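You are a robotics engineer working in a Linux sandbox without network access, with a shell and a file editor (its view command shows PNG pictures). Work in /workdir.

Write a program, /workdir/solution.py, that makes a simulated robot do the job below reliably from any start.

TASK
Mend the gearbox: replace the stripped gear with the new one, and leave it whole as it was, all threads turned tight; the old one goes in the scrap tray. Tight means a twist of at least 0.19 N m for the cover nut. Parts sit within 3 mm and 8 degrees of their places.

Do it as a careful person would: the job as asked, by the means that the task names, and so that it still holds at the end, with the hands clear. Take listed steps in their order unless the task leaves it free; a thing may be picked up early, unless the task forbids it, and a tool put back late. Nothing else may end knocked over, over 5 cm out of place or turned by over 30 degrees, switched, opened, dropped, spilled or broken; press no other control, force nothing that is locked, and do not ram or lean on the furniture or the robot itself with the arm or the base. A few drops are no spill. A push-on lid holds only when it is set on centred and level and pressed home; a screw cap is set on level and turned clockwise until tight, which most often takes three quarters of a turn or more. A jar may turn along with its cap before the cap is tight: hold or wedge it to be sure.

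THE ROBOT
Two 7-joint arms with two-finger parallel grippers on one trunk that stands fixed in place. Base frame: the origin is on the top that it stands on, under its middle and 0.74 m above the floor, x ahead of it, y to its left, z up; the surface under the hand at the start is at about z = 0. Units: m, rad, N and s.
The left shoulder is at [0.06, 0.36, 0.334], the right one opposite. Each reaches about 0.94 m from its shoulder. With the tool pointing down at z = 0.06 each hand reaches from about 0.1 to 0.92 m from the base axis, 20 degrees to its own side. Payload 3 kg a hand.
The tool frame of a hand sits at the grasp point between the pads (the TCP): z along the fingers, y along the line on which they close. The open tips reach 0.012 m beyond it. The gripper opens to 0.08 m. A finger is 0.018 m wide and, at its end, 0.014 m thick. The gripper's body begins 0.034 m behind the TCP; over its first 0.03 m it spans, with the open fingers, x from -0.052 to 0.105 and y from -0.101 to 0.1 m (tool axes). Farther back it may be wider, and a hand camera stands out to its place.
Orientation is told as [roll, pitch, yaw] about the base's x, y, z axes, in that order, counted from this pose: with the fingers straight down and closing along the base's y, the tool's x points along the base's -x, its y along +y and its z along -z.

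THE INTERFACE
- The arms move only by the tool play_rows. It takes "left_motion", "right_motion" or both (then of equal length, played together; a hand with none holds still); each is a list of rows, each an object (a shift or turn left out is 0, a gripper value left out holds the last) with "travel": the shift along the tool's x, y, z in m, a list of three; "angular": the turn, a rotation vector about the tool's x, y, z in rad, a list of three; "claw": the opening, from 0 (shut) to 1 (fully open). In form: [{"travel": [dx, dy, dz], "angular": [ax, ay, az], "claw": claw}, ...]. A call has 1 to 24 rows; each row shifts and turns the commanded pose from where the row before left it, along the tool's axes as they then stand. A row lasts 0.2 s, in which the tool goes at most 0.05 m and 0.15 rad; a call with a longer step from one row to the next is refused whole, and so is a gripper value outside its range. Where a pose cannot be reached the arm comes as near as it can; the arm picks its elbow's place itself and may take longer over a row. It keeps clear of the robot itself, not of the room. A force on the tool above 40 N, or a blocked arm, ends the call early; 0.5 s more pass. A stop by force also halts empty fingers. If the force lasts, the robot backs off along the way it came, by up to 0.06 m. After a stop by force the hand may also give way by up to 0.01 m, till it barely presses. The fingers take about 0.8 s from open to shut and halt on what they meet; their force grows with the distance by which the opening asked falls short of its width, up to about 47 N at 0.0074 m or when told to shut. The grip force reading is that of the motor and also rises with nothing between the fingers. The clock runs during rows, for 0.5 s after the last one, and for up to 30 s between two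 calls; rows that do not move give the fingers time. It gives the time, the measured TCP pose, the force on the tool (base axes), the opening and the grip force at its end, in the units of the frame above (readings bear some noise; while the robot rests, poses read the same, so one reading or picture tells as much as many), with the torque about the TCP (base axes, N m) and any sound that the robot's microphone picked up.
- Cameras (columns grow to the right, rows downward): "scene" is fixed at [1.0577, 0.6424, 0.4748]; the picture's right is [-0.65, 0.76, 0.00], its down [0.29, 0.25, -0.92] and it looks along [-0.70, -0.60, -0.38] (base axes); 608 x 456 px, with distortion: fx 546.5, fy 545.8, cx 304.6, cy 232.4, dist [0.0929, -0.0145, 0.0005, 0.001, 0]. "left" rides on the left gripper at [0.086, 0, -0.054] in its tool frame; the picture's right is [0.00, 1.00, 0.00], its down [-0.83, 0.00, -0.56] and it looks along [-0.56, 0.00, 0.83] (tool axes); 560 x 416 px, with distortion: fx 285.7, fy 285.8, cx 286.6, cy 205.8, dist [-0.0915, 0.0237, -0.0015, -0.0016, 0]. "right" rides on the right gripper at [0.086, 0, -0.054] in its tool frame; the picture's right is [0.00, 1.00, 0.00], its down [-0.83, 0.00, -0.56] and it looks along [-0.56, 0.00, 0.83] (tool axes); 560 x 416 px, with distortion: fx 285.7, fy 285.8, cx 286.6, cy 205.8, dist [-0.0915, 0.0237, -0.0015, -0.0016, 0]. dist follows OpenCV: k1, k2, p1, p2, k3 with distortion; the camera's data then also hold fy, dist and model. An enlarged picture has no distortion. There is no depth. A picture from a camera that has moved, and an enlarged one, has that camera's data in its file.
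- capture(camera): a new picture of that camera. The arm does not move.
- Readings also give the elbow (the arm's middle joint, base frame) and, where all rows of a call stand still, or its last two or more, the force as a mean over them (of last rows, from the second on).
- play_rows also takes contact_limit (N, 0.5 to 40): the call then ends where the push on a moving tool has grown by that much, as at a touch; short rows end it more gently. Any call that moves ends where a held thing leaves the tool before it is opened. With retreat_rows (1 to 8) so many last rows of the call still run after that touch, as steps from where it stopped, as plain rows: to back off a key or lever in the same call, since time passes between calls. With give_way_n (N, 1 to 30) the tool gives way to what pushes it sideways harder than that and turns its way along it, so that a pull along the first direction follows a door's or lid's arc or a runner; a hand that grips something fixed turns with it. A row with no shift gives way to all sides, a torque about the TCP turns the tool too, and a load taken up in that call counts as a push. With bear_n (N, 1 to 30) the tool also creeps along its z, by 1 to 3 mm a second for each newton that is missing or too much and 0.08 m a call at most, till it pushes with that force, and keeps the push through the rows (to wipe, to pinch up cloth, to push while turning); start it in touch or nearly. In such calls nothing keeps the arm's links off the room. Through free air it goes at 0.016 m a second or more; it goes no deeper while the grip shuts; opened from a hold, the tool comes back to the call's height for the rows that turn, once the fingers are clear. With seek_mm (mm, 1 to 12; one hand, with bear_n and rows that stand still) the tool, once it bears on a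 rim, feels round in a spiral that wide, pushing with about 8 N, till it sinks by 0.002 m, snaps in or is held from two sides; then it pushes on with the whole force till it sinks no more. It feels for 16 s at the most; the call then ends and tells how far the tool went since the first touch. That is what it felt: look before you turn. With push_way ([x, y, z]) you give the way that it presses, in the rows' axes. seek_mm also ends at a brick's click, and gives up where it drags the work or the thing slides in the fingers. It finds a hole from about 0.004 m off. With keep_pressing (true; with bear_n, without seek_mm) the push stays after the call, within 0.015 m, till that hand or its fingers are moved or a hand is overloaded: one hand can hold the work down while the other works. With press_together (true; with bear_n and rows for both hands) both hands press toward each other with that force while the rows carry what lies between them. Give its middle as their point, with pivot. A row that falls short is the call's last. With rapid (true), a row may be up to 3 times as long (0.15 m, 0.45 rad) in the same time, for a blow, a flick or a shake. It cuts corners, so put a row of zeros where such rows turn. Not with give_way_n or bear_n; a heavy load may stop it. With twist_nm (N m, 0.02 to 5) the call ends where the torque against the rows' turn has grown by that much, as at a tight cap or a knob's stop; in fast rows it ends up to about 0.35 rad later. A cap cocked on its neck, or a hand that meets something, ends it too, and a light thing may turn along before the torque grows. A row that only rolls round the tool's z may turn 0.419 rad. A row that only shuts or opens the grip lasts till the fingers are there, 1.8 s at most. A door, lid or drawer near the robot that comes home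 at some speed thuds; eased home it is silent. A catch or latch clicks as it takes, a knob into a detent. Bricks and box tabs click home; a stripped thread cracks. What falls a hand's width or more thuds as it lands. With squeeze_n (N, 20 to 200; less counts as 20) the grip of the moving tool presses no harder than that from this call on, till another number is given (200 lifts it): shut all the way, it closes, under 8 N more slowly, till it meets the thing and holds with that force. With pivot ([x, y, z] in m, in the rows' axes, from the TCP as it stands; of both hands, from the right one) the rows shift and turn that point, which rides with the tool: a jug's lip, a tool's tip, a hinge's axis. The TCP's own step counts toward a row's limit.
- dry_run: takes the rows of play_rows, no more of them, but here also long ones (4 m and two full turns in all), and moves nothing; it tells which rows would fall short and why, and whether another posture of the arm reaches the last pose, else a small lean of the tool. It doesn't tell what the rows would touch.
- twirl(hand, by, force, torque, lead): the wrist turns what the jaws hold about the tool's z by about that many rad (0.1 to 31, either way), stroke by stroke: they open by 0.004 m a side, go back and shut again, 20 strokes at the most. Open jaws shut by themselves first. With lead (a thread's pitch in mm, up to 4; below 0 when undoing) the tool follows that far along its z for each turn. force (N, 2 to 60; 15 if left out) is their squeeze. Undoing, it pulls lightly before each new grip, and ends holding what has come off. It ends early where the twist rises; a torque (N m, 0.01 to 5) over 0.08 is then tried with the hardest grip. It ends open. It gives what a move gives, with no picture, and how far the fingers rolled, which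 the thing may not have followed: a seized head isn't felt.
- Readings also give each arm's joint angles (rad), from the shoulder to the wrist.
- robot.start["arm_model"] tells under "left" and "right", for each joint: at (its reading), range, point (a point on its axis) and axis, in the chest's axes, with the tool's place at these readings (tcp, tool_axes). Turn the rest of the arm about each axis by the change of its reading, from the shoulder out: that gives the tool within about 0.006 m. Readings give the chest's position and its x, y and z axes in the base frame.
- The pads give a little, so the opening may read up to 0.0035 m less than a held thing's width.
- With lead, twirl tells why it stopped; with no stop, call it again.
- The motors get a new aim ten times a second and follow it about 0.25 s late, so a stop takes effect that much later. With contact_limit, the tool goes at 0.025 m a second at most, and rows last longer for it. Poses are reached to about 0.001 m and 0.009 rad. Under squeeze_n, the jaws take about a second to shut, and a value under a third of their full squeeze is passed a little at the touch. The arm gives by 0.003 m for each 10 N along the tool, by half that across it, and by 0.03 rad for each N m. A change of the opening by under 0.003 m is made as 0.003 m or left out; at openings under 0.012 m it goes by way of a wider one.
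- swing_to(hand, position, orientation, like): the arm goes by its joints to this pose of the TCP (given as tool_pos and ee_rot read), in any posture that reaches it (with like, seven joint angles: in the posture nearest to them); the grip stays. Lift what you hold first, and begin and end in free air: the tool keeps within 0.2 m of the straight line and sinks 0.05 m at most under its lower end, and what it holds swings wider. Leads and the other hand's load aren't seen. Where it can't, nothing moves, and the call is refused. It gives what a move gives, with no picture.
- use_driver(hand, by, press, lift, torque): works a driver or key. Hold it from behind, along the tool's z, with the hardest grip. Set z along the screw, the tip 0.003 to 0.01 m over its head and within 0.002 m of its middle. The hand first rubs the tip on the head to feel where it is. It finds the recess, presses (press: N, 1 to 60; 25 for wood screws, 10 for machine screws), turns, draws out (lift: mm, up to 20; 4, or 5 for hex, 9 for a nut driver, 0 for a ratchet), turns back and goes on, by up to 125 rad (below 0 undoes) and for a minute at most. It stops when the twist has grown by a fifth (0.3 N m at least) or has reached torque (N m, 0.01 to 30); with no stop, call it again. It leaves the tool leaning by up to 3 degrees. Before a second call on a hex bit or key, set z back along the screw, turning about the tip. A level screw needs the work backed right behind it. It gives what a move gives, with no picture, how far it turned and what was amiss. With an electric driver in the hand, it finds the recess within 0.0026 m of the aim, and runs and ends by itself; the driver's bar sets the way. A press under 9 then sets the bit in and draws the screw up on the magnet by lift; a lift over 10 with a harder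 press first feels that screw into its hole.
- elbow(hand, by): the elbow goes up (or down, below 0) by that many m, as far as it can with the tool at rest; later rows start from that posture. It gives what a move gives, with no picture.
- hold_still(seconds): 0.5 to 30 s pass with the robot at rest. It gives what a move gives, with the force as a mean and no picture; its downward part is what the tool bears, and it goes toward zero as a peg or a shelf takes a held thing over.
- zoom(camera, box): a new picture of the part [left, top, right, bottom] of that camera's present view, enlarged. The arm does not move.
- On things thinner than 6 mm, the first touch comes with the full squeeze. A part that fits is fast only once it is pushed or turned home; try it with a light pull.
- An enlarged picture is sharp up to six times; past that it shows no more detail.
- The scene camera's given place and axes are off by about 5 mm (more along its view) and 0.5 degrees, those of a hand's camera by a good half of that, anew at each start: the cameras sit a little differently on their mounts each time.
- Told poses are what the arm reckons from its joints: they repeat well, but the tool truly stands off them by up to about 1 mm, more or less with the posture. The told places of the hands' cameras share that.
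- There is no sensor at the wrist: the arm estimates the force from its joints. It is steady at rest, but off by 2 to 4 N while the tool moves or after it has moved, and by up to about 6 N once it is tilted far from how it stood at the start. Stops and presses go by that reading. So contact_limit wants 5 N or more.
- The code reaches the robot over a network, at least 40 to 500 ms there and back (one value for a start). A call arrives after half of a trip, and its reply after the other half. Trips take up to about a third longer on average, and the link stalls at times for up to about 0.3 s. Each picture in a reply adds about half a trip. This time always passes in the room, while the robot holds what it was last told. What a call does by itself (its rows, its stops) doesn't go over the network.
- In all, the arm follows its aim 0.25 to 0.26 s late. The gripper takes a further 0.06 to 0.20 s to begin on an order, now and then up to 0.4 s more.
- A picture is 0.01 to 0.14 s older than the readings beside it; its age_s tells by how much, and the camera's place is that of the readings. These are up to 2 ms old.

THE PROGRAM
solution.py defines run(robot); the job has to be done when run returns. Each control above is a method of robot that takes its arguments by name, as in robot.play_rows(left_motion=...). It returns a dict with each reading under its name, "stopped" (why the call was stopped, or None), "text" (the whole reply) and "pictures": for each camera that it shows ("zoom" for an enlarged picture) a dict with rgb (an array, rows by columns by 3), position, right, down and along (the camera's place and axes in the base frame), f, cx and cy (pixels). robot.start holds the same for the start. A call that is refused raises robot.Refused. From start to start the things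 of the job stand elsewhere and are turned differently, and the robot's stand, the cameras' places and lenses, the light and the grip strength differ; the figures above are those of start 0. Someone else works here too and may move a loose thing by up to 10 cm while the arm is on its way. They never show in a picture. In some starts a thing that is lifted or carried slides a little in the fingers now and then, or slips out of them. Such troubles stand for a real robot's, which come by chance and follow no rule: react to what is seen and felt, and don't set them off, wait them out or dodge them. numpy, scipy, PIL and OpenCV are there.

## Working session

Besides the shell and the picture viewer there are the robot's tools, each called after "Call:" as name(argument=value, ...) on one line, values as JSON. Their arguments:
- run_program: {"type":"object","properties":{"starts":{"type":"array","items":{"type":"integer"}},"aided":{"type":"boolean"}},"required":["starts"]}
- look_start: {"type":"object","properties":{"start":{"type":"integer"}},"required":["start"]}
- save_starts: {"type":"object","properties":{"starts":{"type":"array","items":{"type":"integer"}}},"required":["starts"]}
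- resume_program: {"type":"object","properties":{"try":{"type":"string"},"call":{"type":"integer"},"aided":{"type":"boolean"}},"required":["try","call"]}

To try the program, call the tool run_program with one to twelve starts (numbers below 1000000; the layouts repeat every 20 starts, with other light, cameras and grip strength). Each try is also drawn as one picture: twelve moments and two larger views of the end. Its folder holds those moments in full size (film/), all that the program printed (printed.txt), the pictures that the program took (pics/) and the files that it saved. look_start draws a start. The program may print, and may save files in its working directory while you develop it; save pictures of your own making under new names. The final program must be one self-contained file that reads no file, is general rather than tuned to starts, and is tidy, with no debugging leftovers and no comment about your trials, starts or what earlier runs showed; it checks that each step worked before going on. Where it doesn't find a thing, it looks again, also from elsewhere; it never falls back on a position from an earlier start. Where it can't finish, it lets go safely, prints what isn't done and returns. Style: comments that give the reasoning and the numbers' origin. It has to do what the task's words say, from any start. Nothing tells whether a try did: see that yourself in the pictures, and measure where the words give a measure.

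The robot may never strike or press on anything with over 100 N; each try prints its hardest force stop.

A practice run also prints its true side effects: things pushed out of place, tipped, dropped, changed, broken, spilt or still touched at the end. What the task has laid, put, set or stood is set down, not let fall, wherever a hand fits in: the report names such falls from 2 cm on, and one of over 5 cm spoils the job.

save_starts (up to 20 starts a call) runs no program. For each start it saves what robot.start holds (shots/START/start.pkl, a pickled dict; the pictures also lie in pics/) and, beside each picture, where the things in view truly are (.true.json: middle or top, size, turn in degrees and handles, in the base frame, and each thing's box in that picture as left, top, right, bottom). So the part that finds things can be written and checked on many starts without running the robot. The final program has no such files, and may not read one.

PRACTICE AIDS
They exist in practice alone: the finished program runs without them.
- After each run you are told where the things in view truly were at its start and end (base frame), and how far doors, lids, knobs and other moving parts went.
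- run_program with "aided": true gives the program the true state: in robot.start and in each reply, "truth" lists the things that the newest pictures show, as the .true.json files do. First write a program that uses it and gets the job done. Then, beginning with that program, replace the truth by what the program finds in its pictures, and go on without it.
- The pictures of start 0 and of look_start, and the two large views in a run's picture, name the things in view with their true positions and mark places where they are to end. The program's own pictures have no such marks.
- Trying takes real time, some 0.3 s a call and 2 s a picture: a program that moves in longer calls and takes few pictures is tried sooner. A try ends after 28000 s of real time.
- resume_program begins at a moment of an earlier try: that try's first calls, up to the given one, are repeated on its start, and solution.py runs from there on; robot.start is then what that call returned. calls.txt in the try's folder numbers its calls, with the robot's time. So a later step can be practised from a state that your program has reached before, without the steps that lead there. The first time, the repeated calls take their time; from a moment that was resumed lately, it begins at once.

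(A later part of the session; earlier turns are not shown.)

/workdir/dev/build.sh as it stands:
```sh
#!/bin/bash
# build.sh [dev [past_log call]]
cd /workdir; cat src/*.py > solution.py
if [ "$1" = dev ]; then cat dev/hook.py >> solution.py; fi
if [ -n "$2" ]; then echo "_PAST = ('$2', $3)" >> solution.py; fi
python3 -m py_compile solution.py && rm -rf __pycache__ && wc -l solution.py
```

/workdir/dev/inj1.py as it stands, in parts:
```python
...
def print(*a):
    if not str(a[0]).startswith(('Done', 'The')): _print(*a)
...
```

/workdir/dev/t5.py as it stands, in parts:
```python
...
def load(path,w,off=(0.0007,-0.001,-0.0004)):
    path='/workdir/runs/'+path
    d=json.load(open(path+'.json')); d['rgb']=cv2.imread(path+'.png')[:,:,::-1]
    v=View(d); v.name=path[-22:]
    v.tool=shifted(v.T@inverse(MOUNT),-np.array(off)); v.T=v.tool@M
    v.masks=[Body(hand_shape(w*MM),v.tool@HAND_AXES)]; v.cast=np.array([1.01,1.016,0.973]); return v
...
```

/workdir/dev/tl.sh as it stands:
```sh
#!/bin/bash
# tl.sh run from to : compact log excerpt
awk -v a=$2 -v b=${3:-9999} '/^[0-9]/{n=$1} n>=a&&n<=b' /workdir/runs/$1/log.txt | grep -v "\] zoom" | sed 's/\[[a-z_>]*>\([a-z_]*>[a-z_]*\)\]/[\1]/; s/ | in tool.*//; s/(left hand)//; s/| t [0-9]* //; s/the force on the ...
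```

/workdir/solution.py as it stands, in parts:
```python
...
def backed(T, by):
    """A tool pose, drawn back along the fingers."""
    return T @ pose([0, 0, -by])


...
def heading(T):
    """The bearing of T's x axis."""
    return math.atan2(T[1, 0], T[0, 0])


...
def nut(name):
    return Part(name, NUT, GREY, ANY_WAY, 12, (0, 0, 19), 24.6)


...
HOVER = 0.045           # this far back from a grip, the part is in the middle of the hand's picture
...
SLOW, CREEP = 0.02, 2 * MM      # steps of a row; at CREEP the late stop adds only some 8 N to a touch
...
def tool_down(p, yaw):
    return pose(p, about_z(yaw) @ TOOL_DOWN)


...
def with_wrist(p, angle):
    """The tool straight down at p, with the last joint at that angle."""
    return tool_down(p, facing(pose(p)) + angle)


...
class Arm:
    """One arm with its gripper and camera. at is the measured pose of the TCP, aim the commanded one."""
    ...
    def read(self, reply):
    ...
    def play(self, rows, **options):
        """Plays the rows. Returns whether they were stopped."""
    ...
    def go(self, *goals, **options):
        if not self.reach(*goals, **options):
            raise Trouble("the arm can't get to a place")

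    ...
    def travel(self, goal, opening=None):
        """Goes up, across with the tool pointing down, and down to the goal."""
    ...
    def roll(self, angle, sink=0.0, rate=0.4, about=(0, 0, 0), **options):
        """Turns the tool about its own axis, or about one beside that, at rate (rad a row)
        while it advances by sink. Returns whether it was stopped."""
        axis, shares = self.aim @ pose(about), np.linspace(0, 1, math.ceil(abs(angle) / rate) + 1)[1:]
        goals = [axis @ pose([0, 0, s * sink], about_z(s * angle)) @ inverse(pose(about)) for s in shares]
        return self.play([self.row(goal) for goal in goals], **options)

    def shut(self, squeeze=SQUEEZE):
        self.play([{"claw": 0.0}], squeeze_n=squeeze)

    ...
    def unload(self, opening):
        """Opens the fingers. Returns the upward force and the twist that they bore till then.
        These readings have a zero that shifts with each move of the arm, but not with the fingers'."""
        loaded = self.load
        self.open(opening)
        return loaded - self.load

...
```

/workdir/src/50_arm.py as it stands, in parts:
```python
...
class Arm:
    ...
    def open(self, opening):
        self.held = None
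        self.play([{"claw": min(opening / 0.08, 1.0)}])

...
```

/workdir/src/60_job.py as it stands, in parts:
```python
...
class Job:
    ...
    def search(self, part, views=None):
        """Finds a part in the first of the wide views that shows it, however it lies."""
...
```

Call:
run_program(starts=[200,201,202,203,204,205,206,207,208,209], aided=false)

```text
start 200: the program ran to its end; ended at 941 s after 395 calls; force stops 0; side effects: none; picture: runs/024_start200/film.png
truly, at the start (base frame, m): new gear middle [0.621, 0.221, 0.017], turned -67.0 degrees; output gear middle [0.563, 0.113, 0.083], turned -180.0 degrees; gearbox cover middle [0.59, 0.113, 0.106], turned 180.0 degrees; cover nut middle [0.664, 0.113, 0.114], turned -180.0 degrees; cover nut middle [0.516, 0.113, 0.114], turned -180.0 degrees; stripped gear middle [0.599, 0.111, 0.078], turned -180.0 degrees; scrap tray top [0.16, 0.125, 0.015], turned -180.0 degrees; gearbox leaflet middle [0.459, -0.274, 0.133], turned 179.0 degrees; gearbox frame middle [0.59, 0.113, 0.062], turned 180.0 degrees; gearbox kit board middle [0.45, 0.03, 0.011], turned -180.0 degrees
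truly, at the end (base frame, m): new gear middle [0.599, 0.113, 0.078], turned -30.0 degrees; output gear middle [0.563, 0.113, 0.083], turned 177.0 degrees; gearbox cover middle [0.59, 0.113, 0.105], turned 180.0 degrees; cover nut middle [0.664, 0.113, 0.114], turned 50.0 degrees; cover nut middle [0.516, 0.113, 0.114], turned 66.0 degrees; stripped gear middle [0.158, 0.12, 0.032], turned 77.0 degrees; scrap tray top [0.16, 0.125, 0.015], turned -180.0 degrees; gearbox frame middle [0.59, 0.113, 0.062], turned 180.0 degrees; gearbox kit board middle [0.45, 0.03, 0.011], turned -180.0 degrees; gearbox leaflet middle [0.459, -0.274, 0.133], turned 179.0 degrees; duster middle [0.939, 0.106, 0.017], its own corners [[0.972, 0.078, 0.001], [0.849, 0.043, 0.004], [0.849, 0.072, 0.001], [0.983, 0.211, 0.002]], 33% lying open
Done: find the things.
Done: take the first nut off.
Done: take the second nut off.
Done: take the cover off.
Done: take the output gear out.
Done: put the stripped gear in the tray.
Done: fit the new gear.
Done: fit the output gear.
Done: fit the cover.
Done: screw the first nut tight.
Done: screw the second nut tight.
calls 395 cpu 67

start 201: the program ran to its end; ended at 814 s after 409 calls; force stops 0; side effects: none; picture: runs/024_start201/film.png
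truly, at the start (base frame, m): new gear middle [0.784, 0.217, 0.022], turned -166.0 degrees; output gear middle [0.563, 0.113, 0.083], turned 180.0 degrees; gearbox cover middle [0.59, 0.113, 0.106], turned 180.0 degrees; cover nut middle [0.664, 0.113, 0.114], turned -180.0 degrees; cover nut middle [0.516, 0.113, 0.114], turned -180.0 degrees; stripped gear middle [0.599, 0.111, 0.078], turned 180.0 degrees; scrap tray top [0.16, 0.125, 0.015], turned 180.0 degrees; gearbox leaflet middle [0.547, -0.276, 0.133], turned -174.0 degrees; gearbox frame middle [0.59, 0.113, 0.062], turned 180.0 degrees; gearbox kit board middle [0.45, 0.03, 0.011], turned 180.0 degrees
truly, at the end (base frame, m): new gear middle [0.599, 0.114, 0.078], turned -135.0 degrees; output gear middle [0.563, 0.114, 0.083], turned 148.0 degrees; gearbox cover middle [0.59, 0.114, 0.105], turned 180.0 degrees; cover nut middle [0.664, 0.113, 0.114], turned -122.0 degrees; cover nut middle [0.516, 0.114, 0.114], turned 6.0 degrees; stripped gear middle [0.157, 0.119, 0.032], turned 75.0 degrees; scrap tray top [0.16, 0.125, 0.015], turned 180.0 degrees; gearbox frame middle [0.59, 0.113, 0.062], turned 180.0 degrees; gearbox kit board middle [0.45, 0.03, 0.011], turned 180.0 degrees; duster middle [0.939, 0.106, 0.017], its own corners [[0.972, 0.078, 0.001], [0.849, 0.043, 0.004], [0.849, 0.072, 0.001], [0.983, 0.211, 0.002]], 33% lying open; gearbox leaflet middle [0.547, -0.276, 0.133], turned -174.0 degrees
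Done: find the things.
Done: take the first nut off.
Done: take the second nut off.
Done: take the cover off.
Done: take the output gear out.
Done: put the stripped gear in the tray.
Done: fit the new gear.
Done: fit the output gear.
Done: fit the cover.
Done: screw the first nut tight.
Done: screw the second nut tight.
calls 409 cpu 56

start 202: the program ran to its end; ended at 799 s after 405 calls; force stops 0; side effects: none; picture: runs/024_start202/film.png
truly, at the start (base frame, m): new gear middle [0.798, 0.091, 0.028], turned 84.0 degrees; output gear middle [0.563, 0.113, 0.083], turned -180.0 degrees; gearbox cover middle [0.59, 0.113, 0.106], turned 180.0 degrees; cover nut middle [0.664, 0.113, 0.114], turned -180.0 degrees; cover nut middle [0.516, 0.113, 0.114], turned -180.0 degrees; stripped gear middle [0.599, 0.111, 0.078], turned -180.0 degrees; scrap tray top [0.16, 0.125, 0.015], turned -180.0 degrees; gearbox leaflet middle [0.518, -0.264, 0.133], turned -175.0 degrees; gearbox frame middle [0.59, 0.113, 0.062], turned 180.0 degrees; gearbox kit board middle [0.45, 0.03, 0.011], turned -180.0 degrees
truly, at the end (base frame, m): new gear middle [0.6, 0.114, 0.078], turned 30.0 degrees; output gear middle [0.563, 0.113, 0.083], turned 153.0 degrees; gearbox cover middle [0.591, 0.113, 0.105], turned 180.0 degrees; cover nut middle [0.664, 0.113, 0.114], turned 51.0 degrees; cover nut middle [0.516, 0.113, 0.114], turned 61.0 degrees; stripped gear middle [0.164, 0.115, 0.032], turned -105.0 degrees; scrap tray top [0.16, 0.125, 0.015], turned 180.0 degrees; gearbox frame middle [0.59, 0.113, 0.062], turned 180.0 degrees; gearbox kit board middle [0.45, 0.03, 0.011], turned 180.0 degrees; gearbox leaflet middle [0.518, -0.264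, 0.133], turned -175.0 degrees; duster middle [0.939, 0.106, 0.017], its own corners [[0.972, 0.078, 0.001], [0.849, 0.043, 0.004], [0.849, 0.072, 0.001], [0.983, 0.211, 0.002]], 33% lying open
Done: find the things.
Done: take the first nut off.
Done: take the second nut off.
Done: take the cover off.
Done: take the output gear out.
Done: put the stripped gear in the tray.
Done: fit the new gear.
Done: fit the output gear.
Done: fit the cover.
Done: screw the first nut tight.
Done: screw the second nut tight.
calls 405 cpu 71

start 203: the program ran to its end; ended at 805 s after 405 calls; force stops 0; side effects: none; picture: runs/024_start203/film.png
truly, at the start (base frame, m): new gear middle [0.624, 0.219, 0.017], turned 117.0 degrees; output gear middle [0.563, 0.113, 0.083], turned -180.0 degrees; gearbox cover middle [0.59, 0.113, 0.106], turned 180.0 degrees; cover nut middle [0.664, 0.113, 0.114], turned -180.0 degrees; cover nut middle [0.516, 0.113, 0.114], turned -180.0 degrees; stripped gear middle [0.599, 0.111, 0.078], turned -180.0 degrees; scrap tray top [0.16, 0.125, 0.015], turned -180.0 degrees; gearbox leaflet middle [0.551, -0.284, 0.133], turned 174.0 degrees; gearbox frame middle [0.59, 0.113, 0.062], turned 180.0 degrees; gearbox kit board middle [0.45, 0.03, 0.011], turned -180.0 degrees
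truly, at the end (base frame, m): new gear middle [0.599, 0.114, 0.078], turned 60.0 degrees; output gear middle [0.563, 0.114, 0.083], turned 144.0 degrees; gearbox cover middle [0.59, 0.114, 0.105], turned 180.0 degrees; cover nut middle [0.663, 0.113, 0.114], turned -109.0 degrees; cover nut middle [0.515, 0.114, 0.114], turned 61.0 degrees; stripped gear middle [0.159, 0.121, 0.032], turned 77.0 degrees; scrap tray top [0.16, 0.125, 0.015], turned -180.0 degrees; gearbox frame middle [0.589, 0.113, 0.062], turned 180.0 degrees; gearbox kit board middle [0.45, 0.03, 0.011], turned -180.0 degrees; duster middle [0.939, 0.106, 0.017], its own corners [[0.972, 0.078, 0.001], [0.849, 0.043, 0.004], [0.849, 0.072, 0.001], [0.983, 0.211, 0.002]], 33% lying open; gearbox leaflet middle [0.551, -0.284, 0.133], turned 174.0 degrees
Done: find the things.
Done: take the first nut off.
Done: take the second nut off.
Done: take the cover off.
Done: take the output gear out.
Done: put the stripped gear in the tray.
Done: fit the new gear.
Done: fit the output gear.
Done: fit the cover.
Done: screw the first nut tight.
Done: screw the second nut tight.
calls 405 cpu 75

start 204: the program ran to its end; ended at 855 s after 400 calls; force stops 0; side effects: none; picture: runs/024_start204/film.png
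truly, at the start (base frame, m): new gear middle [0.784, 0.188, 0.028], turned 163.0 degrees; output gear middle [0.563, 0.113, 0.083], turned -180.0 degrees; gearbox cover middle [0.59, 0.113, 0.106], turned -180.0 degrees; cover nut middle [0.664, 0.113, 0.114], turned -180.0 degrees; cover nut middle [0.516, 0.113, 0.114], turned -180.0 degrees; stripped gear middle [0.599, 0.111, 0.078], turned -180.0 degrees; gearbox leaflet middle [0.489, -0.274, 0.133], turned 172.0 degrees; gearbox frame middle [0.59, 0.113, 0.062], turned -180.0 degrees; gearbox kit board middle [0.45, 0.03, 0.011], turned -180.0 degrees
truly, at the end (base frame, m): new gear middle [0.599, 0.114, 0.078], turned 120.0 degrees; output gear middle [0.563, 0.114, 0.083], turned 148.0 degrees; gearbox cover middle [0.59, 0.114, 0.105], turned 180.0 degrees; cover nut middle [0.664, 0.113, 0.114], turned -112.0 degrees; cover nut middle [0.516, 0.114, 0.114], turned 66.0 degrees; stripped gear middle [0.163, 0.117, 0.032], turned 75.0 degrees; gearbox frame middle [0.59, 0.113, 0.062], turned 180.0 degrees; gearbox kit board middle [0.45, 0.03, 0.011], turned -180.0 degrees; gearbox leaflet middle [0.489, -0.274, 0.133], turned 172.0 degrees; duster middle [0.939, 0.107, 0.017], its own corners [[0.971, 0.078, 0.001], [0.849, 0.043, 0.004], [0.849, 0.072, 0.001], [0.983, 0.212, 0.002]], 33% lying open
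Done: find the things.
Done: take the first nut off.
Done: take the second nut off.
Done: take the cover off.
Done: take the output gear out.
Done: put the stripped gear in the tray.
Done: fit the new gear.
Done: fit the output gear.
Done: fit the cover.
Done: screw the first nut tight.
Done: screw the second nut tight.
calls 400 cpu 79

start 205: the program ran to its end; ended at 947 s after 439 calls; force stops 0; side effects: none; picture: runs/024_start205/film.png
truly, at the start (base frame, m): new gear middle [0.715, 0.209, 0.023], turned -100.0 degrees; output gear middle [0.563, 0.113, 0.083], turned 180.0 degrees; gearbox cover middle [0.59, 0.113, 0.106], turned 180.0 degrees; cover nut middle [0.664, 0.113, 0.114], turned -180.0 degrees; cover nut middle [0.516, 0.113, 0.114], turned -180.0 degrees; stripped gear middle [0.599, 0.111, 0.078], turned 180.0 degrees; scrap tray top [0.16, 0.125, 0.015], turned 180.0 degrees; gearbox leaflet middle [0.466, -0.296, 0.133], turned -175.0 degrees; gearbox frame middle [0.59, 0.113, 0.062], turned 180.0 degrees; gearbox kit board middle [0.45, 0.03, 0.011], turned 180.0 degrees
truly, at the end (base frame, m): new gear middle [0.599, 0.113, 0.078], turned -60.0 degrees; output gear middle [0.563, 0.113, 0.083], turned 148.0 degrees; gearbox cover middle [0.59, 0.113, 0.105], turned 180.0 degrees; cover nut middle [0.664, 0.113, 0.114], turned -108.0 degrees; cover nut middle [0.516, 0.113, 0.114], turned 1.0 degrees; stripped gear middle [0.164, 0.115, 0.032], turned 106.0 degrees; scrap tray top [0.16, 0.125, 0.015], turned -180.0 degrees; gearbox frame middle [0.59, 0.113, 0.062], turned 180.0 degrees; gearbox kit board middle [0.45, 0.03, 0.011], turned -180.0 degrees; gearbox leaflet middle [0.466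, -0.296, 0.133], turned -175.0 degrees; duster middle [0.939, 0.106, 0.017], its own corners [[0.972, 0.078, 0.001], [0.849, 0.043, 0.004], [0.849, 0.072, 0.001], [0.983, 0.211, 0.002]], 33% lying open
Done: find the things.
The first nut has slipped out of the fingers.
Done: take the first nut off.
Done: take the second nut off.
The cover has slipped out of the fingers.
Done: take the cover off.
Done: take the output gear out.
Done: put the stripped gear in the tray.
Done: fit the new gear.
Done: fit the output gear.
Done: fit the cover.
Done: screw the first nut tight.
Done: screw the second nut tight.
calls 439 cpu 175

start 206: the program ran to its end; ended at 981 s after 420 calls; force stops 0; side effects: none; picture: runs/024_start206/film.png
truly, at the start (base frame, m): new gear middle [0.63, 0.229, 0.017], turned -40.0 degrees; output gear middle [0.563, 0.113, 0.083], turned -180.0 degrees; gearbox cover middle [0.59, 0.113, 0.106], turned 180.0 degrees; cover nut middle [0.664, 0.113, 0.114], turned -180.0 degrees; cover nut middle [0.516, 0.113, 0.114], turned -180.0 degrees; stripped gear middle [0.599, 0.111, 0.078], turned -180.0 degrees; scrap tray top [0.16, 0.125, 0.015], turned -180.0 degrees; gearbox leaflet middle [0.379, -0.256, 0.133], turned -178.0 degrees; gearbox frame middle [0.59, 0.113, 0.062], turned 180.0 degrees; gearbox kit board middle [0.45, 0.03, 0.011], turned -180.0 degrees
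truly, at the end (base frame, m): new gear middle [0.6, 0.113, 0.078], turned -105.0 degrees; output gear middle [0.563, 0.113, 0.083], turned -126.0 degrees; gearbox cover middle [0.591, 0.113, 0.105], turned -180.0 degrees; cover nut middle [0.664, 0.113, 0.114], turned -121.0 degrees; cover nut middle [0.516, 0.113, 0.114], turned 57.0 degrees; stripped gear middle [0.163, 0.116, 0.032], turned 90.0 degrees; scrap tray top [0.16, 0.125, 0.015], turned 180.0 degrees; gearbox frame middle [0.59, 0.113, 0.062], turned 180.0 degrees; gearbox kit board middle [0.45, 0.03, 0.011], turned 180.0 degrees; gearbox leaflet middle [0.379, -0.256, 0.133], turned -178.0 degrees; duster middle [0.939, 0.106, 0.017], its own corners [[0.972, 0.078, 0.001], [0.849, 0.043, 0.004], [0.849, 0.072, 0.001], [0.983, 0.211, 0.002]], 33% lying open
Done: find the things.
Done: take the first nut off.
Done: take the second nut off.
Done: take the cover off.
Done: take the output gear out.
Done: put the stripped gear in the tray.
Done: fit the new gear.
Done: fit the output gear.
Done: fit the cover.
Done: screw the first nut tight.
Done: screw the second nut tight.
calls 420 cpu 81

start 207: the program ran to its end; ended at 973 s after 439 calls; force stops 0; side effects: none; picture: runs/024_start207/film.png
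truly, at the start (base frame, m): new gear middle [0.75, 0.084, 0.028], turned 77.0 degrees; output gear middle [0.563, 0.113, 0.083], turned -180.0 degrees; gearbox cover middle [0.59, 0.113, 0.106], turned 180.0 degrees; cover nut middle [0.664, 0.113, 0.114], turned -180.0 degrees; cover nut middle [0.516, 0.113, 0.114], turned -180.0 degrees; stripped gear middle [0.599, 0.111, 0.078], turned -180.0 degrees; scrap tray top [0.16, 0.125, 0.015], turned -180.0 degrees; gearbox leaflet middle [0.423, -0.274, 0.133], turned -178.0 degrees; gearbox kit board middle [0.45, 0.03, 0.011], turned -180.0 degrees; gearbox frame middle [0.59, 0.113, 0.062], turned 180.0 degrees
truly, at the end (base frame, m): new gear middle [0.6, 0.112, 0.078], turned 75.0 degrees; output gear middle [0.563, 0.112, 0.083], turned 82.0 degrees; gearbox cover middle [0.589, 0.113, 0.105], turned 180.0 degrees; cover nut middle [0.664, 0.113, 0.114], turned -117.0 degrees; cover nut middle [0.516, 0.113, 0.114], turned -110.0 degrees; stripped gear middle [0.147, 0.116, 0.032], turned 102.0 degrees; scrap tray top [0.16, 0.125, 0.015], turned -180.0 degrees; gearbox frame middle [0.59, 0.113, 0.062], turned 180.0 degrees; gearbox kit board middle [0.45, 0.03, 0.011], turned -180.0 degrees; gearbox leaflet middle [0.423, -0.274, 0.133], turned -178.0 degrees; duster middle [0.939, 0.106, 0.017], its own corners [[0.972, 0.078, 0.001], [0.849, 0.043, 0.004], [0.849, 0.072, 0.001], [0.983, 0.211, 0.002]], 33% lying open
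Done: find the things.
Done: take the first nut off.
Done: take the second nut off.
Done: take the cover off.
Done: take the output gear out.
Done: put the stripped gear in the tray.
Done: fit the new gear.
Done: fit the output gear.
Done: fit the cover.
Done: screw the first nut tight.
Done: screw the second nut tight.
calls 439 cpu 127

start 208: the program ran to its end; ended at 829 s after 408 calls; force stops 0; side effects: none; picture: runs/024_start208/film.png
truly, at the start (base frame, m): new gear middle [0.807, 0.184, 0.028], turned -86.0 degrees; output gear middle [0.613, 0.113, 0.083], turned -180.0 degrees; gearbox cover middle [0.64, 0.113, 0.106], turned 180.0 degrees; cover nut middle [0.714, 0.113, 0.114], turned -180.0 degrees; cover nut middle [0.566, 0.113, 0.114], turned -180.0 degrees; stripped gear middle [0.649, 0.111, 0.078], turned -180.0 degrees; scrap tray top [0.21, 0.125, 0.015], turned -180.0 degrees; gearbox leaflet middle [0.553, -0.285, 0.133], turned 174.0 degrees; gearbox kit board middle [0.5, 0.03, 0.011], turned -180.0 degrees; gearbox frame middle [0.64, 0.113, 0.062], turned 180.0 degrees
truly, at the end (base frame, m): new gear middle [0.65, 0.113, 0.078], turned -135.0 degrees; output gear middle [0.613, 0.113, 0.083], turned -87.0 degrees; gearbox cover middle [0.64, 0.113, 0.105], turned 180.0 degrees; cover nut middle [0.714, 0.113, 0.114], turned -5.0 degrees; cover nut middle [0.566, 0.113, 0.114], turned 59.0 degrees; stripped gear middle [0.218, 0.114, 0.032], turned 130.0 degrees; scrap tray top [0.21, 0.125, 0.015], turned 180.0 degrees; gearbox frame middle [0.64, 0.113, 0.062], turned 180.0 degrees; gearbox kit board middle [0.5, 0.03, 0.011], turned 180.0 degrees; duster middle [0.989, 0.106, 0.017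], its own corners [[1.022, 0.078, 0.001], [0.899, 0.043, 0.004], [0.899, 0.072, 0.001], [1.033, 0.211, 0.002]], 33% lying open; gearbox leaflet middle [0.553, -0.285, 0.133], turned 174.0 degrees
Done: find the things.
Done: take the first nut off.
Done: take the second nut off.
Done: take the cover off.
Done: take the output gear out.
Done: put the stripped gear in the tray.
Done: fit the new gear.
Done: fit the output gear.
Done: fit the cover.
Done: screw the first nut tight.
Done: screw the second nut tight.
calls 408 cpu 78

start 209: the program ran to its end; ended at 835 s after 389 calls; force stops 0; side effects: none; picture: runs/024_start209/film.png
truly, at the start (base frame, m): new gear middle [0.737, 0.183, 0.028], turned 180.0 degrees; output gear middle [0.563, 0.113, 0.083], turned -180.0 degrees; gearbox cover middle [0.59, 0.113, 0.106], turned 180.0 degrees; cover nut middle [0.664, 0.113, 0.114], turned -180.0 degrees; cover nut middle [0.516, 0.113, 0.114], turned -180.0 degrees; stripped gear middle [0.599, 0.111, 0.078], turned -180.0 degrees; scrap tray top [0.16, 0.125, 0.015], turned -180.0 degrees; gearbox frame middle [0.59, 0.113, 0.062], turned 180.0 degrees; gearbox leaflet middle [0.458, -0.291, 0.133], turned 174.0 degrees; gearbox kit board middle [0.45, 0.03, 0.011], turned -180.0 degrees
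truly, at the end (base frame, m): new gear middle [0.598, 0.113, 0.078], turned 135.0 degrees; output gear middle [0.562, 0.112, 0.083], turned -163.0 degrees; gearbox cover middle [0.59, 0.112, 0.105], turned -180.0 degrees; cover nut middle [0.663, 0.113, 0.114], turned 51.0 degrees; cover nut middle [0.515, 0.112, 0.114], turned 53.0 degrees; stripped gear middle [0.164, 0.121, 0.032], turned -29.0 degrees; scrap tray top [0.16, 0.125, 0.015], turned -180.0 degrees; gearbox frame middle [0.589, 0.113, 0.062], turned -180.0 degrees; gearbox kit board middle [0.45, 0.03, 0.011], turned -180.0 degrees; gearbox leaflet middle [0.458, -0.291, 0.133], turned 174.0 degrees; duster middle [0.939, 0.106, 0.017], its own corners [[0.972, 0.078, 0.001], [0.849, 0.043, 0.004], [0.849, 0.072, 0.001], [0.983, 0.211, 0.002]], 33% lying open
Done: find the things.
Done: take the first nut off.
Done: take the second nut off.
Done: take the cover off.
Done: take the output gear out.
Done: put the stripped gear in the tray.
Done: fit the new gear.
Done: fit the output gear.
Done: fit the cover.
Done: screw the first nut tight.
Done: screw the second nut tight.
calls 389 cpu 72
```

```bash
cd /workdir; ls runs | tail -10; python3 - <<'E'
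import pickle,glob
def recs(p):
    out=[]
    with open(p,'rb') as f:
        while True:
            try: out.append(pickle.load(f))
            except EOFError: return out
import re
for d in sorted(glob.glob('runs/024_*')):
    R=recs(d+'/log.pkl'); L={int(l.split()[0]):l for l in open(d+'/log.txt') if l[0].isdigit()}
    tw=[]
    for n in range(2,len(R)-1):
        if 'run_down]' in L.get(n,'') and 'run_down]' not in L.get(n+1,''):
            tw.append(round(R[n-1][2]['left_wrist_torque'][2]-R[n][2]['left_wrist_torque'][2],2))
    snd=[(n,l) for n,r in enumerate(R) for l in r[2].get('text','').split('\n') if re.search('sound|heard|crack|thud|click',l)]
    print(d[-8:],'final twists',tw,'sounds',[(n,l[:50]) for n,l in snd])
E
```

```text
024_start200
024_start201
024_start202
024_start203
024_start204
024_start205
024_start206
024_start207
024_start208
024_start209
start200 final twists [0.29, 0.47] sounds []
start201 final twists [0.3, 0.34] sounds []
start202 final twists [0.39, 0.32] sounds []
start203 final twists [0.35, 0.34] sounds []
start204 final twists [0.33, 0.31] sounds []
start205 final twists [0.4, 0.33] sounds [(83, 'heard: thud')]
start206 final twists [0.42, 0.32] sounds []
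start207 final twists [0.36, 0.48] sounds []
start208 final twists [0.33, 0.34] sounds []
start209 final twists [0.41, 0.48] sounds []
```

View /workdir/runs/024_start205/film.png

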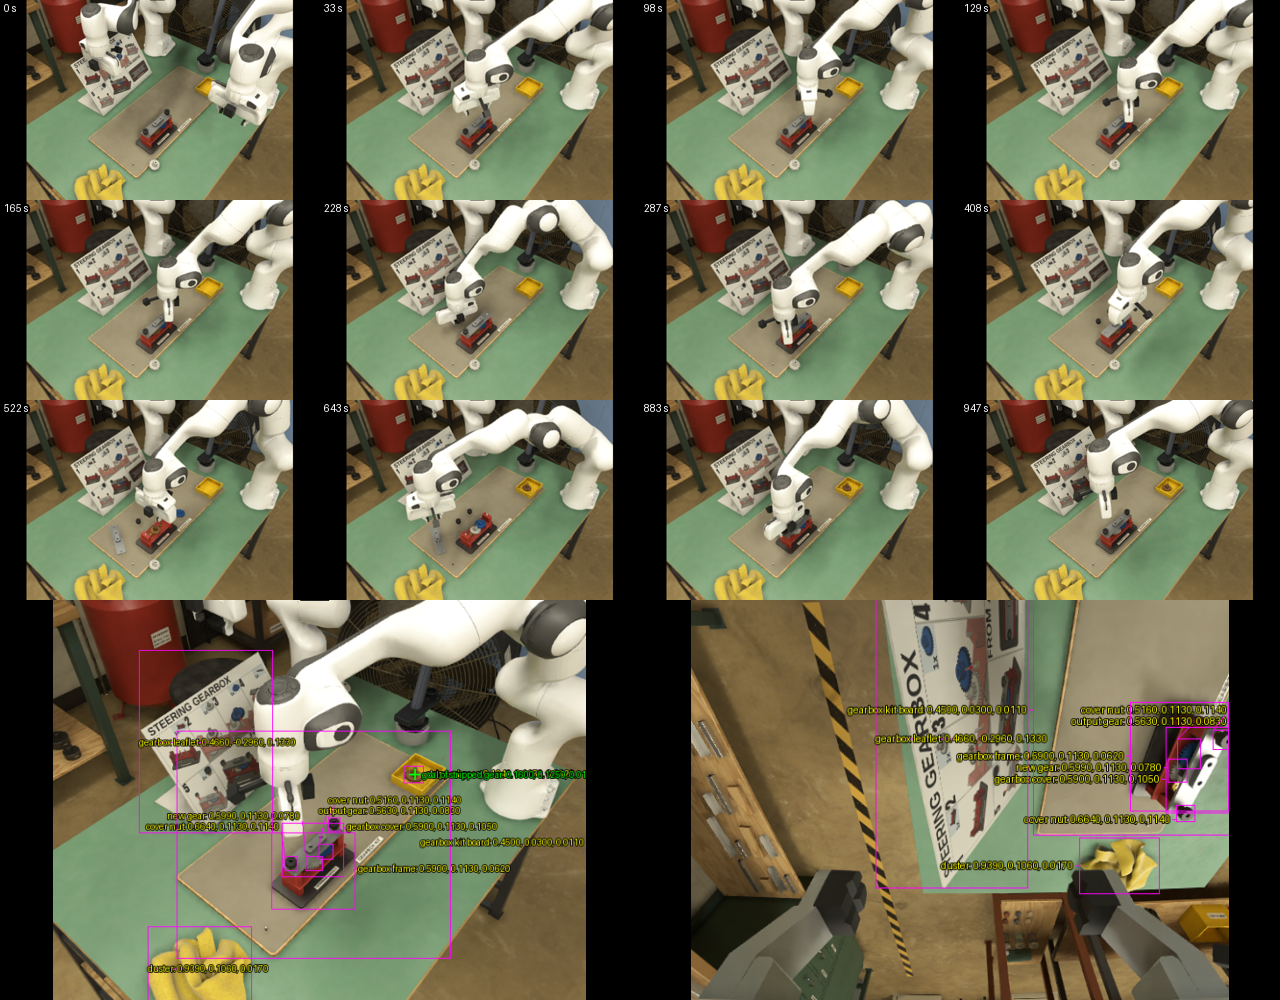

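```bash
cd /workdir; grep -n "run_down\]\|centre_on\]\|withdraw" runs/024_start200/log.txt | grep -v zoom | cut -c1-200 | awk -F'[][]' '{k=$2; if(k!=p) print last; p=k; last=$0} END{print last}' | tail -14; tail -3 runs/024_start200/calls.txt | cut -c1-200; ls runs/024_start200
```

```text
120:96 [bring>take>grip>centre_on] rows 3 | t 241 p 663.9 112.4 122.2 r 0.002 0.000 2.448 F -0 1 -0 Tz 0.01 w 0.0416 q7 -3.046 
363:286 [bring>screw_on>centre_on] rows 3 | t 674 p 515.2 111.6 125.9 r 0.002 0.005 1.388 F -2 -1 2 Tz -0.04 w 0.0389 q7 1.679 
399:322 [bring>screw_on>run_down] rows 1 | t 767 p 516.2 112.8 121.3 r 0.000 0.004 0.538 F 0 0 2 Tz -0.02 w 0.0333 q7 0.885 
435:351 [bring>screw_on>centre_on] rows 3 | t 835 p 663.4 112.1 126.3 r 0.000 0.004 1.487 F 1 1 0 Tz 0.05 w 0.0383 q7 1.546 
471:387 [bring>screw_on>run_down] rows 1 | t 927 p 664.1 112.4 121.7 r 0.000 0.002 0.423 F 0 0 0 Tz -0.07 w 0.0337 q7 0.581 
477:392 [bring>screw_on>centre_on] rows 3 | t 936 p 664.1 111.9 121.4 r -0.002 -0.002 2.449 F 1 -0 1 Tz 0.0 w 0.0337 q7 -3.269 
480:395 [withdraw] rows 6 | t 941 p 663.0 112.0 279.8 r -0.002 -0.002 2.440 F 1 1 1 Tz 0.0 w 0.0436 q7 -3.348 
393 937.7 s play_rows
394 939.0 s play_rows
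395 941.2 s play_rows
calls.txt
film
film.png
log.pkl
log.txt
pics
printed.txt
solution.py
```

```bash
cd /workdir; dev/build.sh; cat >> solution.py <<'E'


def run(robot):
    """Test only: the twist that it takes to loosen each nut."""
    arm = Arm(robot, "left")
    for p in ([0.5162, 0.1128, 0.1213], [0.6641, 0.1124, 0.1217]):
        arm.travel(with_wrist([p[0], p[1], 0.165], 0.7), 0.04)
        arm.go(with_wrist(p, 0.7), step=SLOW)
        out = []
        for k in range(6):
            arm.shut(200)
            arm.roll(-0.04 * (k + 1), rate=0.02)
            arm.play([{}] * 2)
            out.append(round(float(arm.unload(0.034)[1]), 2))
        print(p, "held twists while undoing by 0.04, 0.08, ... rad:", out)
        arm.go(backed(arm.aim, HOVER), step=SLOW)
E
```

```text
1732 solution.py
```

Call:
resume_program(try="024_start200", call=395)

```text
start 200: the program crashed; ended at 941 s after 0 calls; force stops 0; side effects: none; picture: runs/025_start200/film.png
truly, at the start (base frame, m): new gear middle [0.621, 0.221, 0.017], turned -67.0 degrees; output gear middle [0.563, 0.113, 0.083], turned -180.0 degrees; gearbox cover middle [0.59, 0.113, 0.106], turned 180.0 degrees; cover nut middle [0.664, 0.113, 0.114], turned -180.0 degrees; cover nut middle [0.516, 0.113, 0.114], turned -180.0 degrees; stripped gear middle [0.599, 0.111, 0.078], turned -180.0 degrees; scrap tray top [0.16, 0.125, 0.015], turned -180.0 degrees; gearbox leaflet middle [0.459, -0.274, 0.133], turned 179.0 degrees; gearbox frame middle [0.59, 0.113, 0.062], turned 180.0 degrees; gearbox kit board middle [0.45, 0.03, 0.011], turned -180.0 degrees
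truly, at the end (base frame, m): new gear middle [0.599, 0.113, 0.078], turned -30.0 degrees; output gear middle [0.563, 0.113, 0.083], turned 177.0 degrees; gearbox cover middle [0.59, 0.113, 0.105], turned 180.0 degrees; cover nut middle [0.664, 0.113, 0.114], turned 50.0 degrees; cover nut middle [0.516, 0.113, 0.114], turned 66.0 degrees; stripped gear middle [0.158, 0.12, 0.032], turned 77.0 degrees; scrap tray top [0.16, 0.125, 0.015], turned -180.0 degrees; gearbox frame middle [0.59, 0.113, 0.062], turned 180.0 degrees; gearbox kit board middle [0.45, 0.03, 0.011], turned -180.0 degrees; gearbox leaflet middle [0.459, -0.274, 0.133], turned 179.0 degrees; duster middle [0.939, 0.106, 0.017], its own corners [[0.972, 0.078, 0.001], [0.849, 0.043, 0.004], [0.849, 0.072, 0.001], [0.983, 0.211, 0.002]], 33% lying open
Traceback (most recent call last):
  File "solution.py", line 1737, in run
    arm = Arm(robot, "left")
  File "solution.py", line 885, in __init__
    self.lens = robot.start["pictures"][side]
                ~~~~~~~~~~~~~~~~~~~~~~~^^^^^^
KeyError: 'left'
```

```bash
cd /workdir; python3 - <<'E'
s=open('solution.py').read()
s=s.replace('''    arm = Arm(robot, "left")
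    for p in''','''    robot.start["pictures"] = robot.capture(camera="left")["pictures"]
    arm = Arm(robot, "left")
    for p in''')
open('solution.py','w').write(s)
E
```

```text
(no output)
```

Call:
resume_program(try="024_start200", call=395)

```text
start 200: the program ran to its end; ended at 1041 s after 58 calls; force stops 0; side effects: none; picture: runs/026_start200/film.png
truly, at the start (base frame, m): new gear middle [0.621, 0.221, 0.017], turned -67.0 degrees; output gear middle [0.563, 0.113, 0.083], turned -180.0 degrees; gearbox cover middle [0.59, 0.113, 0.106], turned 180.0 degrees; cover nut middle [0.664, 0.113, 0.114], turned -180.0 degrees; cover nut middle [0.516, 0.113, 0.114], turned -180.0 degrees; stripped gear middle [0.599, 0.111, 0.078], turned -180.0 degrees; scrap tray top [0.16, 0.125, 0.015], turned -180.0 degrees; gearbox leaflet middle [0.459, -0.274, 0.133], turned 179.0 degrees; gearbox frame middle [0.59, 0.113, 0.062], turned 180.0 degrees; gearbox kit board middle [0.45, 0.03, 0.011], turned -180.0 degrees
truly, at the end (base frame, m): new gear middle [0.599, 0.113, 0.078], turned -30.0 degrees; output gear middle [0.563, 0.113, 0.083], turned 177.0 degrees; gearbox cover middle [0.59, 0.113, 0.106], turned 180.0 degrees; cover nut middle [0.664, 0.113, 0.114], turned 89.0 degrees; cover nut middle [0.516, 0.113, 0.114], turned 112.0 degrees; stripped gear middle [0.158, 0.12, 0.032], turned 77.0 degrees; scrap tray top [0.16, 0.125, 0.015], turned -180.0 degrees; gearbox frame middle [0.59, 0.113, 0.062], turned 180.0 degrees; gearbox kit board middle [0.45, 0.03, 0.011], turned -180.0 degrees; duster middle [0.939, 0.106, 0.017], its own corners [[0.972, 0.078, 0.001], [0.849, 0.043, 0.004], [0.849, 0.072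, 0.001], [0.983, 0.211, 0.002]], 33% lying open; gearbox leaflet middle [0.459, -0.274, 0.133], turned 179.0 degrees
[0.5162, 0.1128, 0.1213] held twists while undoing by 0.04, 0.08, ... rad: [-0.12, 0.01, 0.09, 0.03, -0.01, 0.04]
[0.6641, 0.1124, 0.1217] held twists while undoing by 0.04, 0.08, ... rad: [-0.04, 0.07, 0.07, -0.12, -0.05, -0.01]
```

```bash
cd /workdir; dev/tl.sh 024_start200 365 392 | cut -c1-150; dev/tl.sh 024_start200 15 36 | grep -v "refine\|find<" | cut -c1-150; python3 - <<'E'
import json,glob
f=sorted(glob.glob('/workdir/shots/0/pics/*scene*.true.json'))
d=json.load(open(f[0])); 
print([x for x in (d if isinstance(d,list) else d.get('things',d)) if 'nut' in str(x)][:1])
E
```

```text
365 [screw_on>run_down] rows 14 p 663.9 112.4 123.6 r 0.000 0.005 2.440 F 1 1 1 Tz -0.08 w 0.0248 q7 -3.29 
366 [screw_on>run_down] rows 1 p 663.9 112.5 123.5 r 0.000 0.005 2.440 F 1 1 1 Tz -0.1 w 0.0337 q7 -3.29 
367 [screw_on>run_down] rows 14 p 663.3 112.2 123.0 r -0.006 0.000 1.494 F 2 1 1 Tz 0.07 w 0.0337 q7 1.56 
368 [screw_on>run_down] rows 1 squee=40 p 663.6 112.2 123.3 r -0.005 0.000 1.487 F 2 0 2 Tz 0.08 w 0.0244 q7 1.553 
369 [screw_on>run_down] rows 14 p 663.7 112.4 122.5 r -0.002 0.000 2.438 F 1 1 2 Tz -0.14 w 0.0244 q7 -3.297 
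370 [screw_on>run_down] rows 1 p 663.8 112.1 122.1 r 0.000 0.000 2.440 F 0 0 1 Tz -0.12 w 0.0333 q7 -3.293 
371 [screw_on>run_down] rows 14 p 663.3 111.8 123.0 r -0.007 0.002 1.492 F 1 0 -0 Tz -0.02 w 0.0333 q7 1.545 
372 [screw_on>run_down] rows 1 squee=200 p 663.8 111.7 122.8 r -0.007 0.002 1.490 F 2 -1 0 Tz 0.05 w 0.0244 q7 1.543 
373 [screw_on>run_down] rows 24 twist=0.25 p 663.7 112.3 122.7 r -0.005 -0.005 -0.424 F 2 1 0 Tz 0.1 w 0.0244 q7 -0.194 
374 [screw_on>run_down] rows 24 twist=0.25 p 664.2 112.4 122.2 r 0.000 0.000 -2.335 F 3 2 0 Tz 0.06 w 0.0244 q7 -1.922 
375 [screw_on>run_down] rows 17 twist=0.25 p 664.3 111.9 122.0 r 0.000 0.001 2.590 F 4 1 1 Tz -0.02 w 0.0244 q7 -3.154 
376 [screw_on>run_down] rows 1 p 663.9 112.1 121.9 r -0.002 0.001 2.588 F 1 0 1 Tz 0.0 w 0.0343 q7 -3.154 
377 [screw_on>run_down] rows 13 p 663.7 112.3 122.2 r -0.001 0.001 1.492 F -0 0 -0 Tz 0.0 w 0.0343 q7 1.55 
378 [screw_on>run_down] rows 1 squee=200 p 663.6 112.2 121.9 r -0.002 0.002 1.489 F 0 -1 1 Tz 0.02 w 0.0248 q7 1.546 
379 [screw_on>run_down] rows 24 twist=0.25 p 663.7 112.2 121.8 r 0.000 0.000 0.724 F -0 0 1 Tz -0.1 w 0.0248 q7 0.85 stopped in row 11 : the torque gr
380 [screw_on>run_down] rows 3 p 663.7 112.2 121.8 r 0.000 0.001 0.728 F 1 -0 0 Tz -0.06 w 0.0248 q7 0.853 
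381 [screw_on>run_down] rows 2 p 663.9 112.4 121.8 r 0.000 0.002 0.614 F 0 1 1 Tz 0.14 w 0.0248 q7 0.752 
382 [screw_on>run_down] rows 1 p 663.9 112.4 121.7 r 0.000 0.002 0.602 F 0 0 1 Tz -0.04 w 0.0337 q7 0.74 
383 [screw_on>run_down] rows 1 squee=200 p 663.9 112.4 121.7 r 0.000 0.002 0.602 F -0 0 2 Tz 0.05 w 0.0248 q7 0.74 
384 [screw_on>run_down] rows 24 twist=0.25 p 664.0 112.4 121.7 r 0.000 0.002 0.538 F 1 0 2 Tz -0.06 w 0.0248 q7 0.684 stopped in row 3 : the torque gr
385 [screw_on>run_down] rows 3 p 664.0 112.4 121.7 r 0.000 0.002 0.543 F 2 2 1 Tz 0.02 w 0.0248 q7 0.688 
386 [screw_on>run_down] rows 2 p 664.1 112.4 121.7 r 0.000 0.002 0.438 F 0 -0 1 Tz 0.4 w 0.0248 q7 0.595 
387 [screw_on>run_down] rows 1 p 664.1 112.4 121.7 r 0.000 0.002 0.423 F 0 0 0 Tz -0.07 w 0.0337 q7 0.581 
388 [screw_on>centre_on] rows 3 p 663.9 112.1 121.8 r -0.004 -0.002 -0.705 F 2 0 0 Tz -0.15 w 0.0337 q7 -0.449 
390 [screw_on>centre_on] rows 8 p 663.9 111.1 122.2 r -0.002 -0.002 2.442 F 1 1 0 Tz 0.11 w 0.0337 q7 -3.274 
      refine<centre_on second nut 0.47 at [663.73 112.2  102.92] head -93.0 lean 0.6
392 [screw_on>centre_on] rows 3 p 664.1 111.9 121.4 r -0.002 -0.002 2.449 F 1 -0 1 Tz 0.0 w 0.0337 q7 -3.269 
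15 [survey>calibrate] rows 14 p 588.8 111.2 200.1 r -0.005 0.003 2.695 F 1 1 1 Tz 0.01 w 0.0799 q7 -2.78 
16 [survey>calibrate] rows 3 p 588.9 111.3 200.1 r 0.004 0.000 2.695 F 0 0 1 Tz 0.1 w 0.0799 q7 -2.786 
      mount [-0.27  0.93 -0.88] [-0.0015  0.0028 -0.0004]
18 [noting>look_out] rows 24 p 479.4 119.0 292.5 r 0.002 0.000 -0.273 F 2 0 0 Tz -0.03 w 0.0799 q7 0.059 
19 [noting>look_out] rows 4 p 470.2 120.2 300.4 r 0.000 -0.001 0.000 F 2 0 -1 Tz 0.02 w 0.0799 q7 0.279 
20 [noting>look_out] rows 3 p 469.6 119.3 300.2 r 0.000 -0.001 0.000 F 1 0 0 Tz 0.08 w 0.0799 q7 0.279 
21 [noting>look_out] capture {'camera': 'left'}
23 [search>confirm] rows 14 p 620.8 292.7 193.5 r -0.005 0.002 -1.567 F 0 -0 1 Tz 0.18 w 0.0799 q7 -1.215 
24 [search>confirm] rows 3 p 620.7 292.6 193.5 r -0.005 0.002 -1.566 F 0 -0 1 Tz 0.18 w 0.0799 q7 -1.213 
26 [noting>look_out] rows 14 p 499.4 119.9 299.3 r 0.000 0.007 3.138 F 2 1 -0 Tz 0.04 w 0.0799 q7 -2.826 
27 [noting>look_out] rows 3 p 499.5 120.0 299.3 r 0.000 0.005 3.138 F 2 0 -0 Tz 0.04 w 0.0799 q7 -2.826 
28 [noting>look_out] capture {'camera': 'left'}
      grasp first nut lean 0 at [516. 113. 114.]: [516. 113. 121.] tilt 0 cam 0.00 q7 -0.31 w 24.6
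30 [take>approach] rows 19 p 515.8 112.7 166.2 r -0.003 0.004 -0.805 F 0 -0 0 Tz 0.15 w 0.0409 q7 -0.82 
31 [take>approach] rows 10 p 515.4 112.8 350.1 r -0.003 0.004 -0.805 F 1 -0 -1 Tz 0.07 w 0.0409 q7 -0.696 
32 [take>approach] swing_to  hand=left posit=[0.5, 0.25, 0.35] orien=[0, 0, 0] like=[-0.065, -0.37, 0.024, 2.553, 0.01, 0.956, -0.049] p 499.7 249.7 3
33 [take>approach] rows 9 p 516.7 112.6 166.5 r 0.002 0.003 -0.803 F 0 1 0 Tz 0.07 w 0.0409 q7 -0.227 
34 [take>approach] rows 3 p 516.7 112.7 166.6 r 0.002 0.002 -0.803 F 0 1 0 Tz 0.07 w 0.0409 q7 -0.227 
      grasp first nut lean 0 at [515. 113. 116.]: [515. 113. 123.] tilt 0 cam 0.00 q7 -0.31 w 24.6
36 [take>approach] rows 3 p 515.8 113.6 167.9 r 0.000 -0.007 -0.803 F 1 -0 1 Tz 0.03 w 0.0409 q7 -0.236 
[{'name': 'cover nut', 'centre': [0.664, 0.113, 0.114], 'size': [0.025, 0.025, 0.024], 'yaw': -180.0, 'tilt': 0, 'foot_top_z': [0.102, 0.126], 'box': [179, 284, 201, 307]}]
```

```bash
cd /workdir; cat > dev/twist_test.py <<'E'


def run(robot):
    """Test only: twist against angle, undoing and doing up."""
    robot.start["pictures"] = robot.capture(camera="left")["pictures"]
    arm = Arm(robot, "left")
    def true_yaw(p):
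        t = [x for x in robot.capture(camera="left")["truth"] if x["name"] == "cover nut" and abs(x["centre"][0] - p[0]) < 0.01]
        return t[0]["yaw"] if t else None
    for p, yaw in _NUTS:
        arm.travel(tool_down([p[0], p[1], 0.165], yaw), 0.04)
        arm.go(tool_down(p, yaw), step=SLOW)
        print("nut", p, "true yaw", true_yaw(p))
        for name, steps in _PLAN:
            out = []
            for d in steps:
                arm.shut(200)
                if d: arm.roll(d, rate=0.06)
                tw = float(arm.unload(0.034)[1])
                out.append("%.0f/%s:%.2f" % (math.degrees(heading(arm.at) + math.pi), true_yaw(p), tw))
                if d > 0 and tw > 0.36: break
            print("  ", name, "(hand deg/nut deg: twist)", " ".join(out))
        arm.go(backed(arm.aim, HOVER), step=SLOW)
E
dev/build.sh; cat dev/twist_test.py >> solution.py; cat >> solution.py <<'E'
_NUTS = [([0.6641, 0.1124, 0.1217], 0.423), ([0.5162, 0.1128, 0.1213], 0.538)]
_PLAN = [("undo", [0] + [-0.02] * 10), ("do up", [0.04] * 14)]
E
```

```text
1732 solution.py
```

Call:
resume_program(try="024_start200", call=395, aided=true)

```text
start 200: the program ran to its end; ended at 1142 s after 162 calls; force stops 0; side effects: none; picture: runs/027_start200/film.png
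truly, at the start (base frame, m): new gear middle [0.621, 0.221, 0.017], turned -67.0 degrees; output gear middle [0.563, 0.113, 0.083], turned -180.0 degrees; gearbox cover middle [0.59, 0.113, 0.106], turned 180.0 degrees; cover nut middle [0.664, 0.113, 0.114], turned -180.0 degrees; cover nut middle [0.516, 0.113, 0.114], turned -180.0 degrees; stripped gear middle [0.599, 0.111, 0.078], turned -180.0 degrees; scrap tray top [0.16, 0.125, 0.015], turned -180.0 degrees; gearbox leaflet middle [0.459, -0.274, 0.133], turned 179.0 degrees; gearbox frame middle [0.59, 0.113, 0.062], turned 180.0 degrees; gearbox kit board middle [0.45, 0.03, 0.011], turned -180.0 degrees
truly, at the end (base frame, m): new gear middle [0.599, 0.113, 0.078], turned -30.0 degrees; output gear middle [0.563, 0.113, 0.083], turned 177.0 degrees; gearbox cover middle [0.59, 0.113, 0.105], turned 180.0 degrees; cover nut middle [0.664, 0.113, 0.114], turned 51.0 degrees; cover nut middle [0.516, 0.113, 0.114], turned 61.0 degrees; stripped gear middle [0.158, 0.12, 0.032], turned 77.0 degrees; scrap tray top [0.16, 0.125, 0.015], turned -180.0 degrees; gearbox frame middle [0.59, 0.113, 0.062], turned 180.0 degrees; gearbox kit board middle [0.45, 0.03, 0.011], turned -180.0 degrees; gearbox leaflet middle [0.459, -0.274, 0.133], turned 179.0 degrees; scrap tray middle [0.16, 0.125, 0.025], turned -180.0 degrees; duster middle [0.939, 0.106, 0.017], its own corners [[0.972, 0.078, 0.001], [0.849, 0.043, 0.004], [0.849, 0.072, 0.001], [0.983, 0.211, 0.002]], 33% lying open
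nut [0.6641, 0.1124, 0.1217] true yaw 50.0
   undo (hand deg/nut deg: twist) 24/50.0:-0.16 25/50.0:-0.29 27/50.0:-0.32 28/51.0:-0.27 29/51.0:-0.23 30/52.0:-0.25 31/53.0:-0.32 32/53.0:-0.23 34/54.0:-0.35 34/54.0:-0.13 36/55.0:-0.27
   do up (hand deg/nut deg: twist) 33/55.0:0.35 31/54.0:0.33 29/53.0:0.23 26/51.0:0.41
nut [0.5162, 0.1128, 0.1213] true yaw 66.0
   undo (hand deg/nut deg: twist) 31/66.0:0.04 32/67.0:-0.16 33/67.0:-0.24 34/68.0:-0.20 35/69.0:-0.19 36/70.0:-0.09 38/71.0:-0.07 39/72.0:-0.11 40/73.0:-0.13 41/74.0:-0.04 42/76.0:-0.10
   do up (hand deg/nut deg: twist) 40/74.0:0.20 38/71.0:0.17 36/69.0:0.21 33/67.0:0.16 31/66.0:0.19 29/65.0:0.19 26/65.0:0.15 24/64.0:0.11 22/64.0:0.29 19/64.0:0.25 17/63.0:0.36 15/61.0:0.44
```

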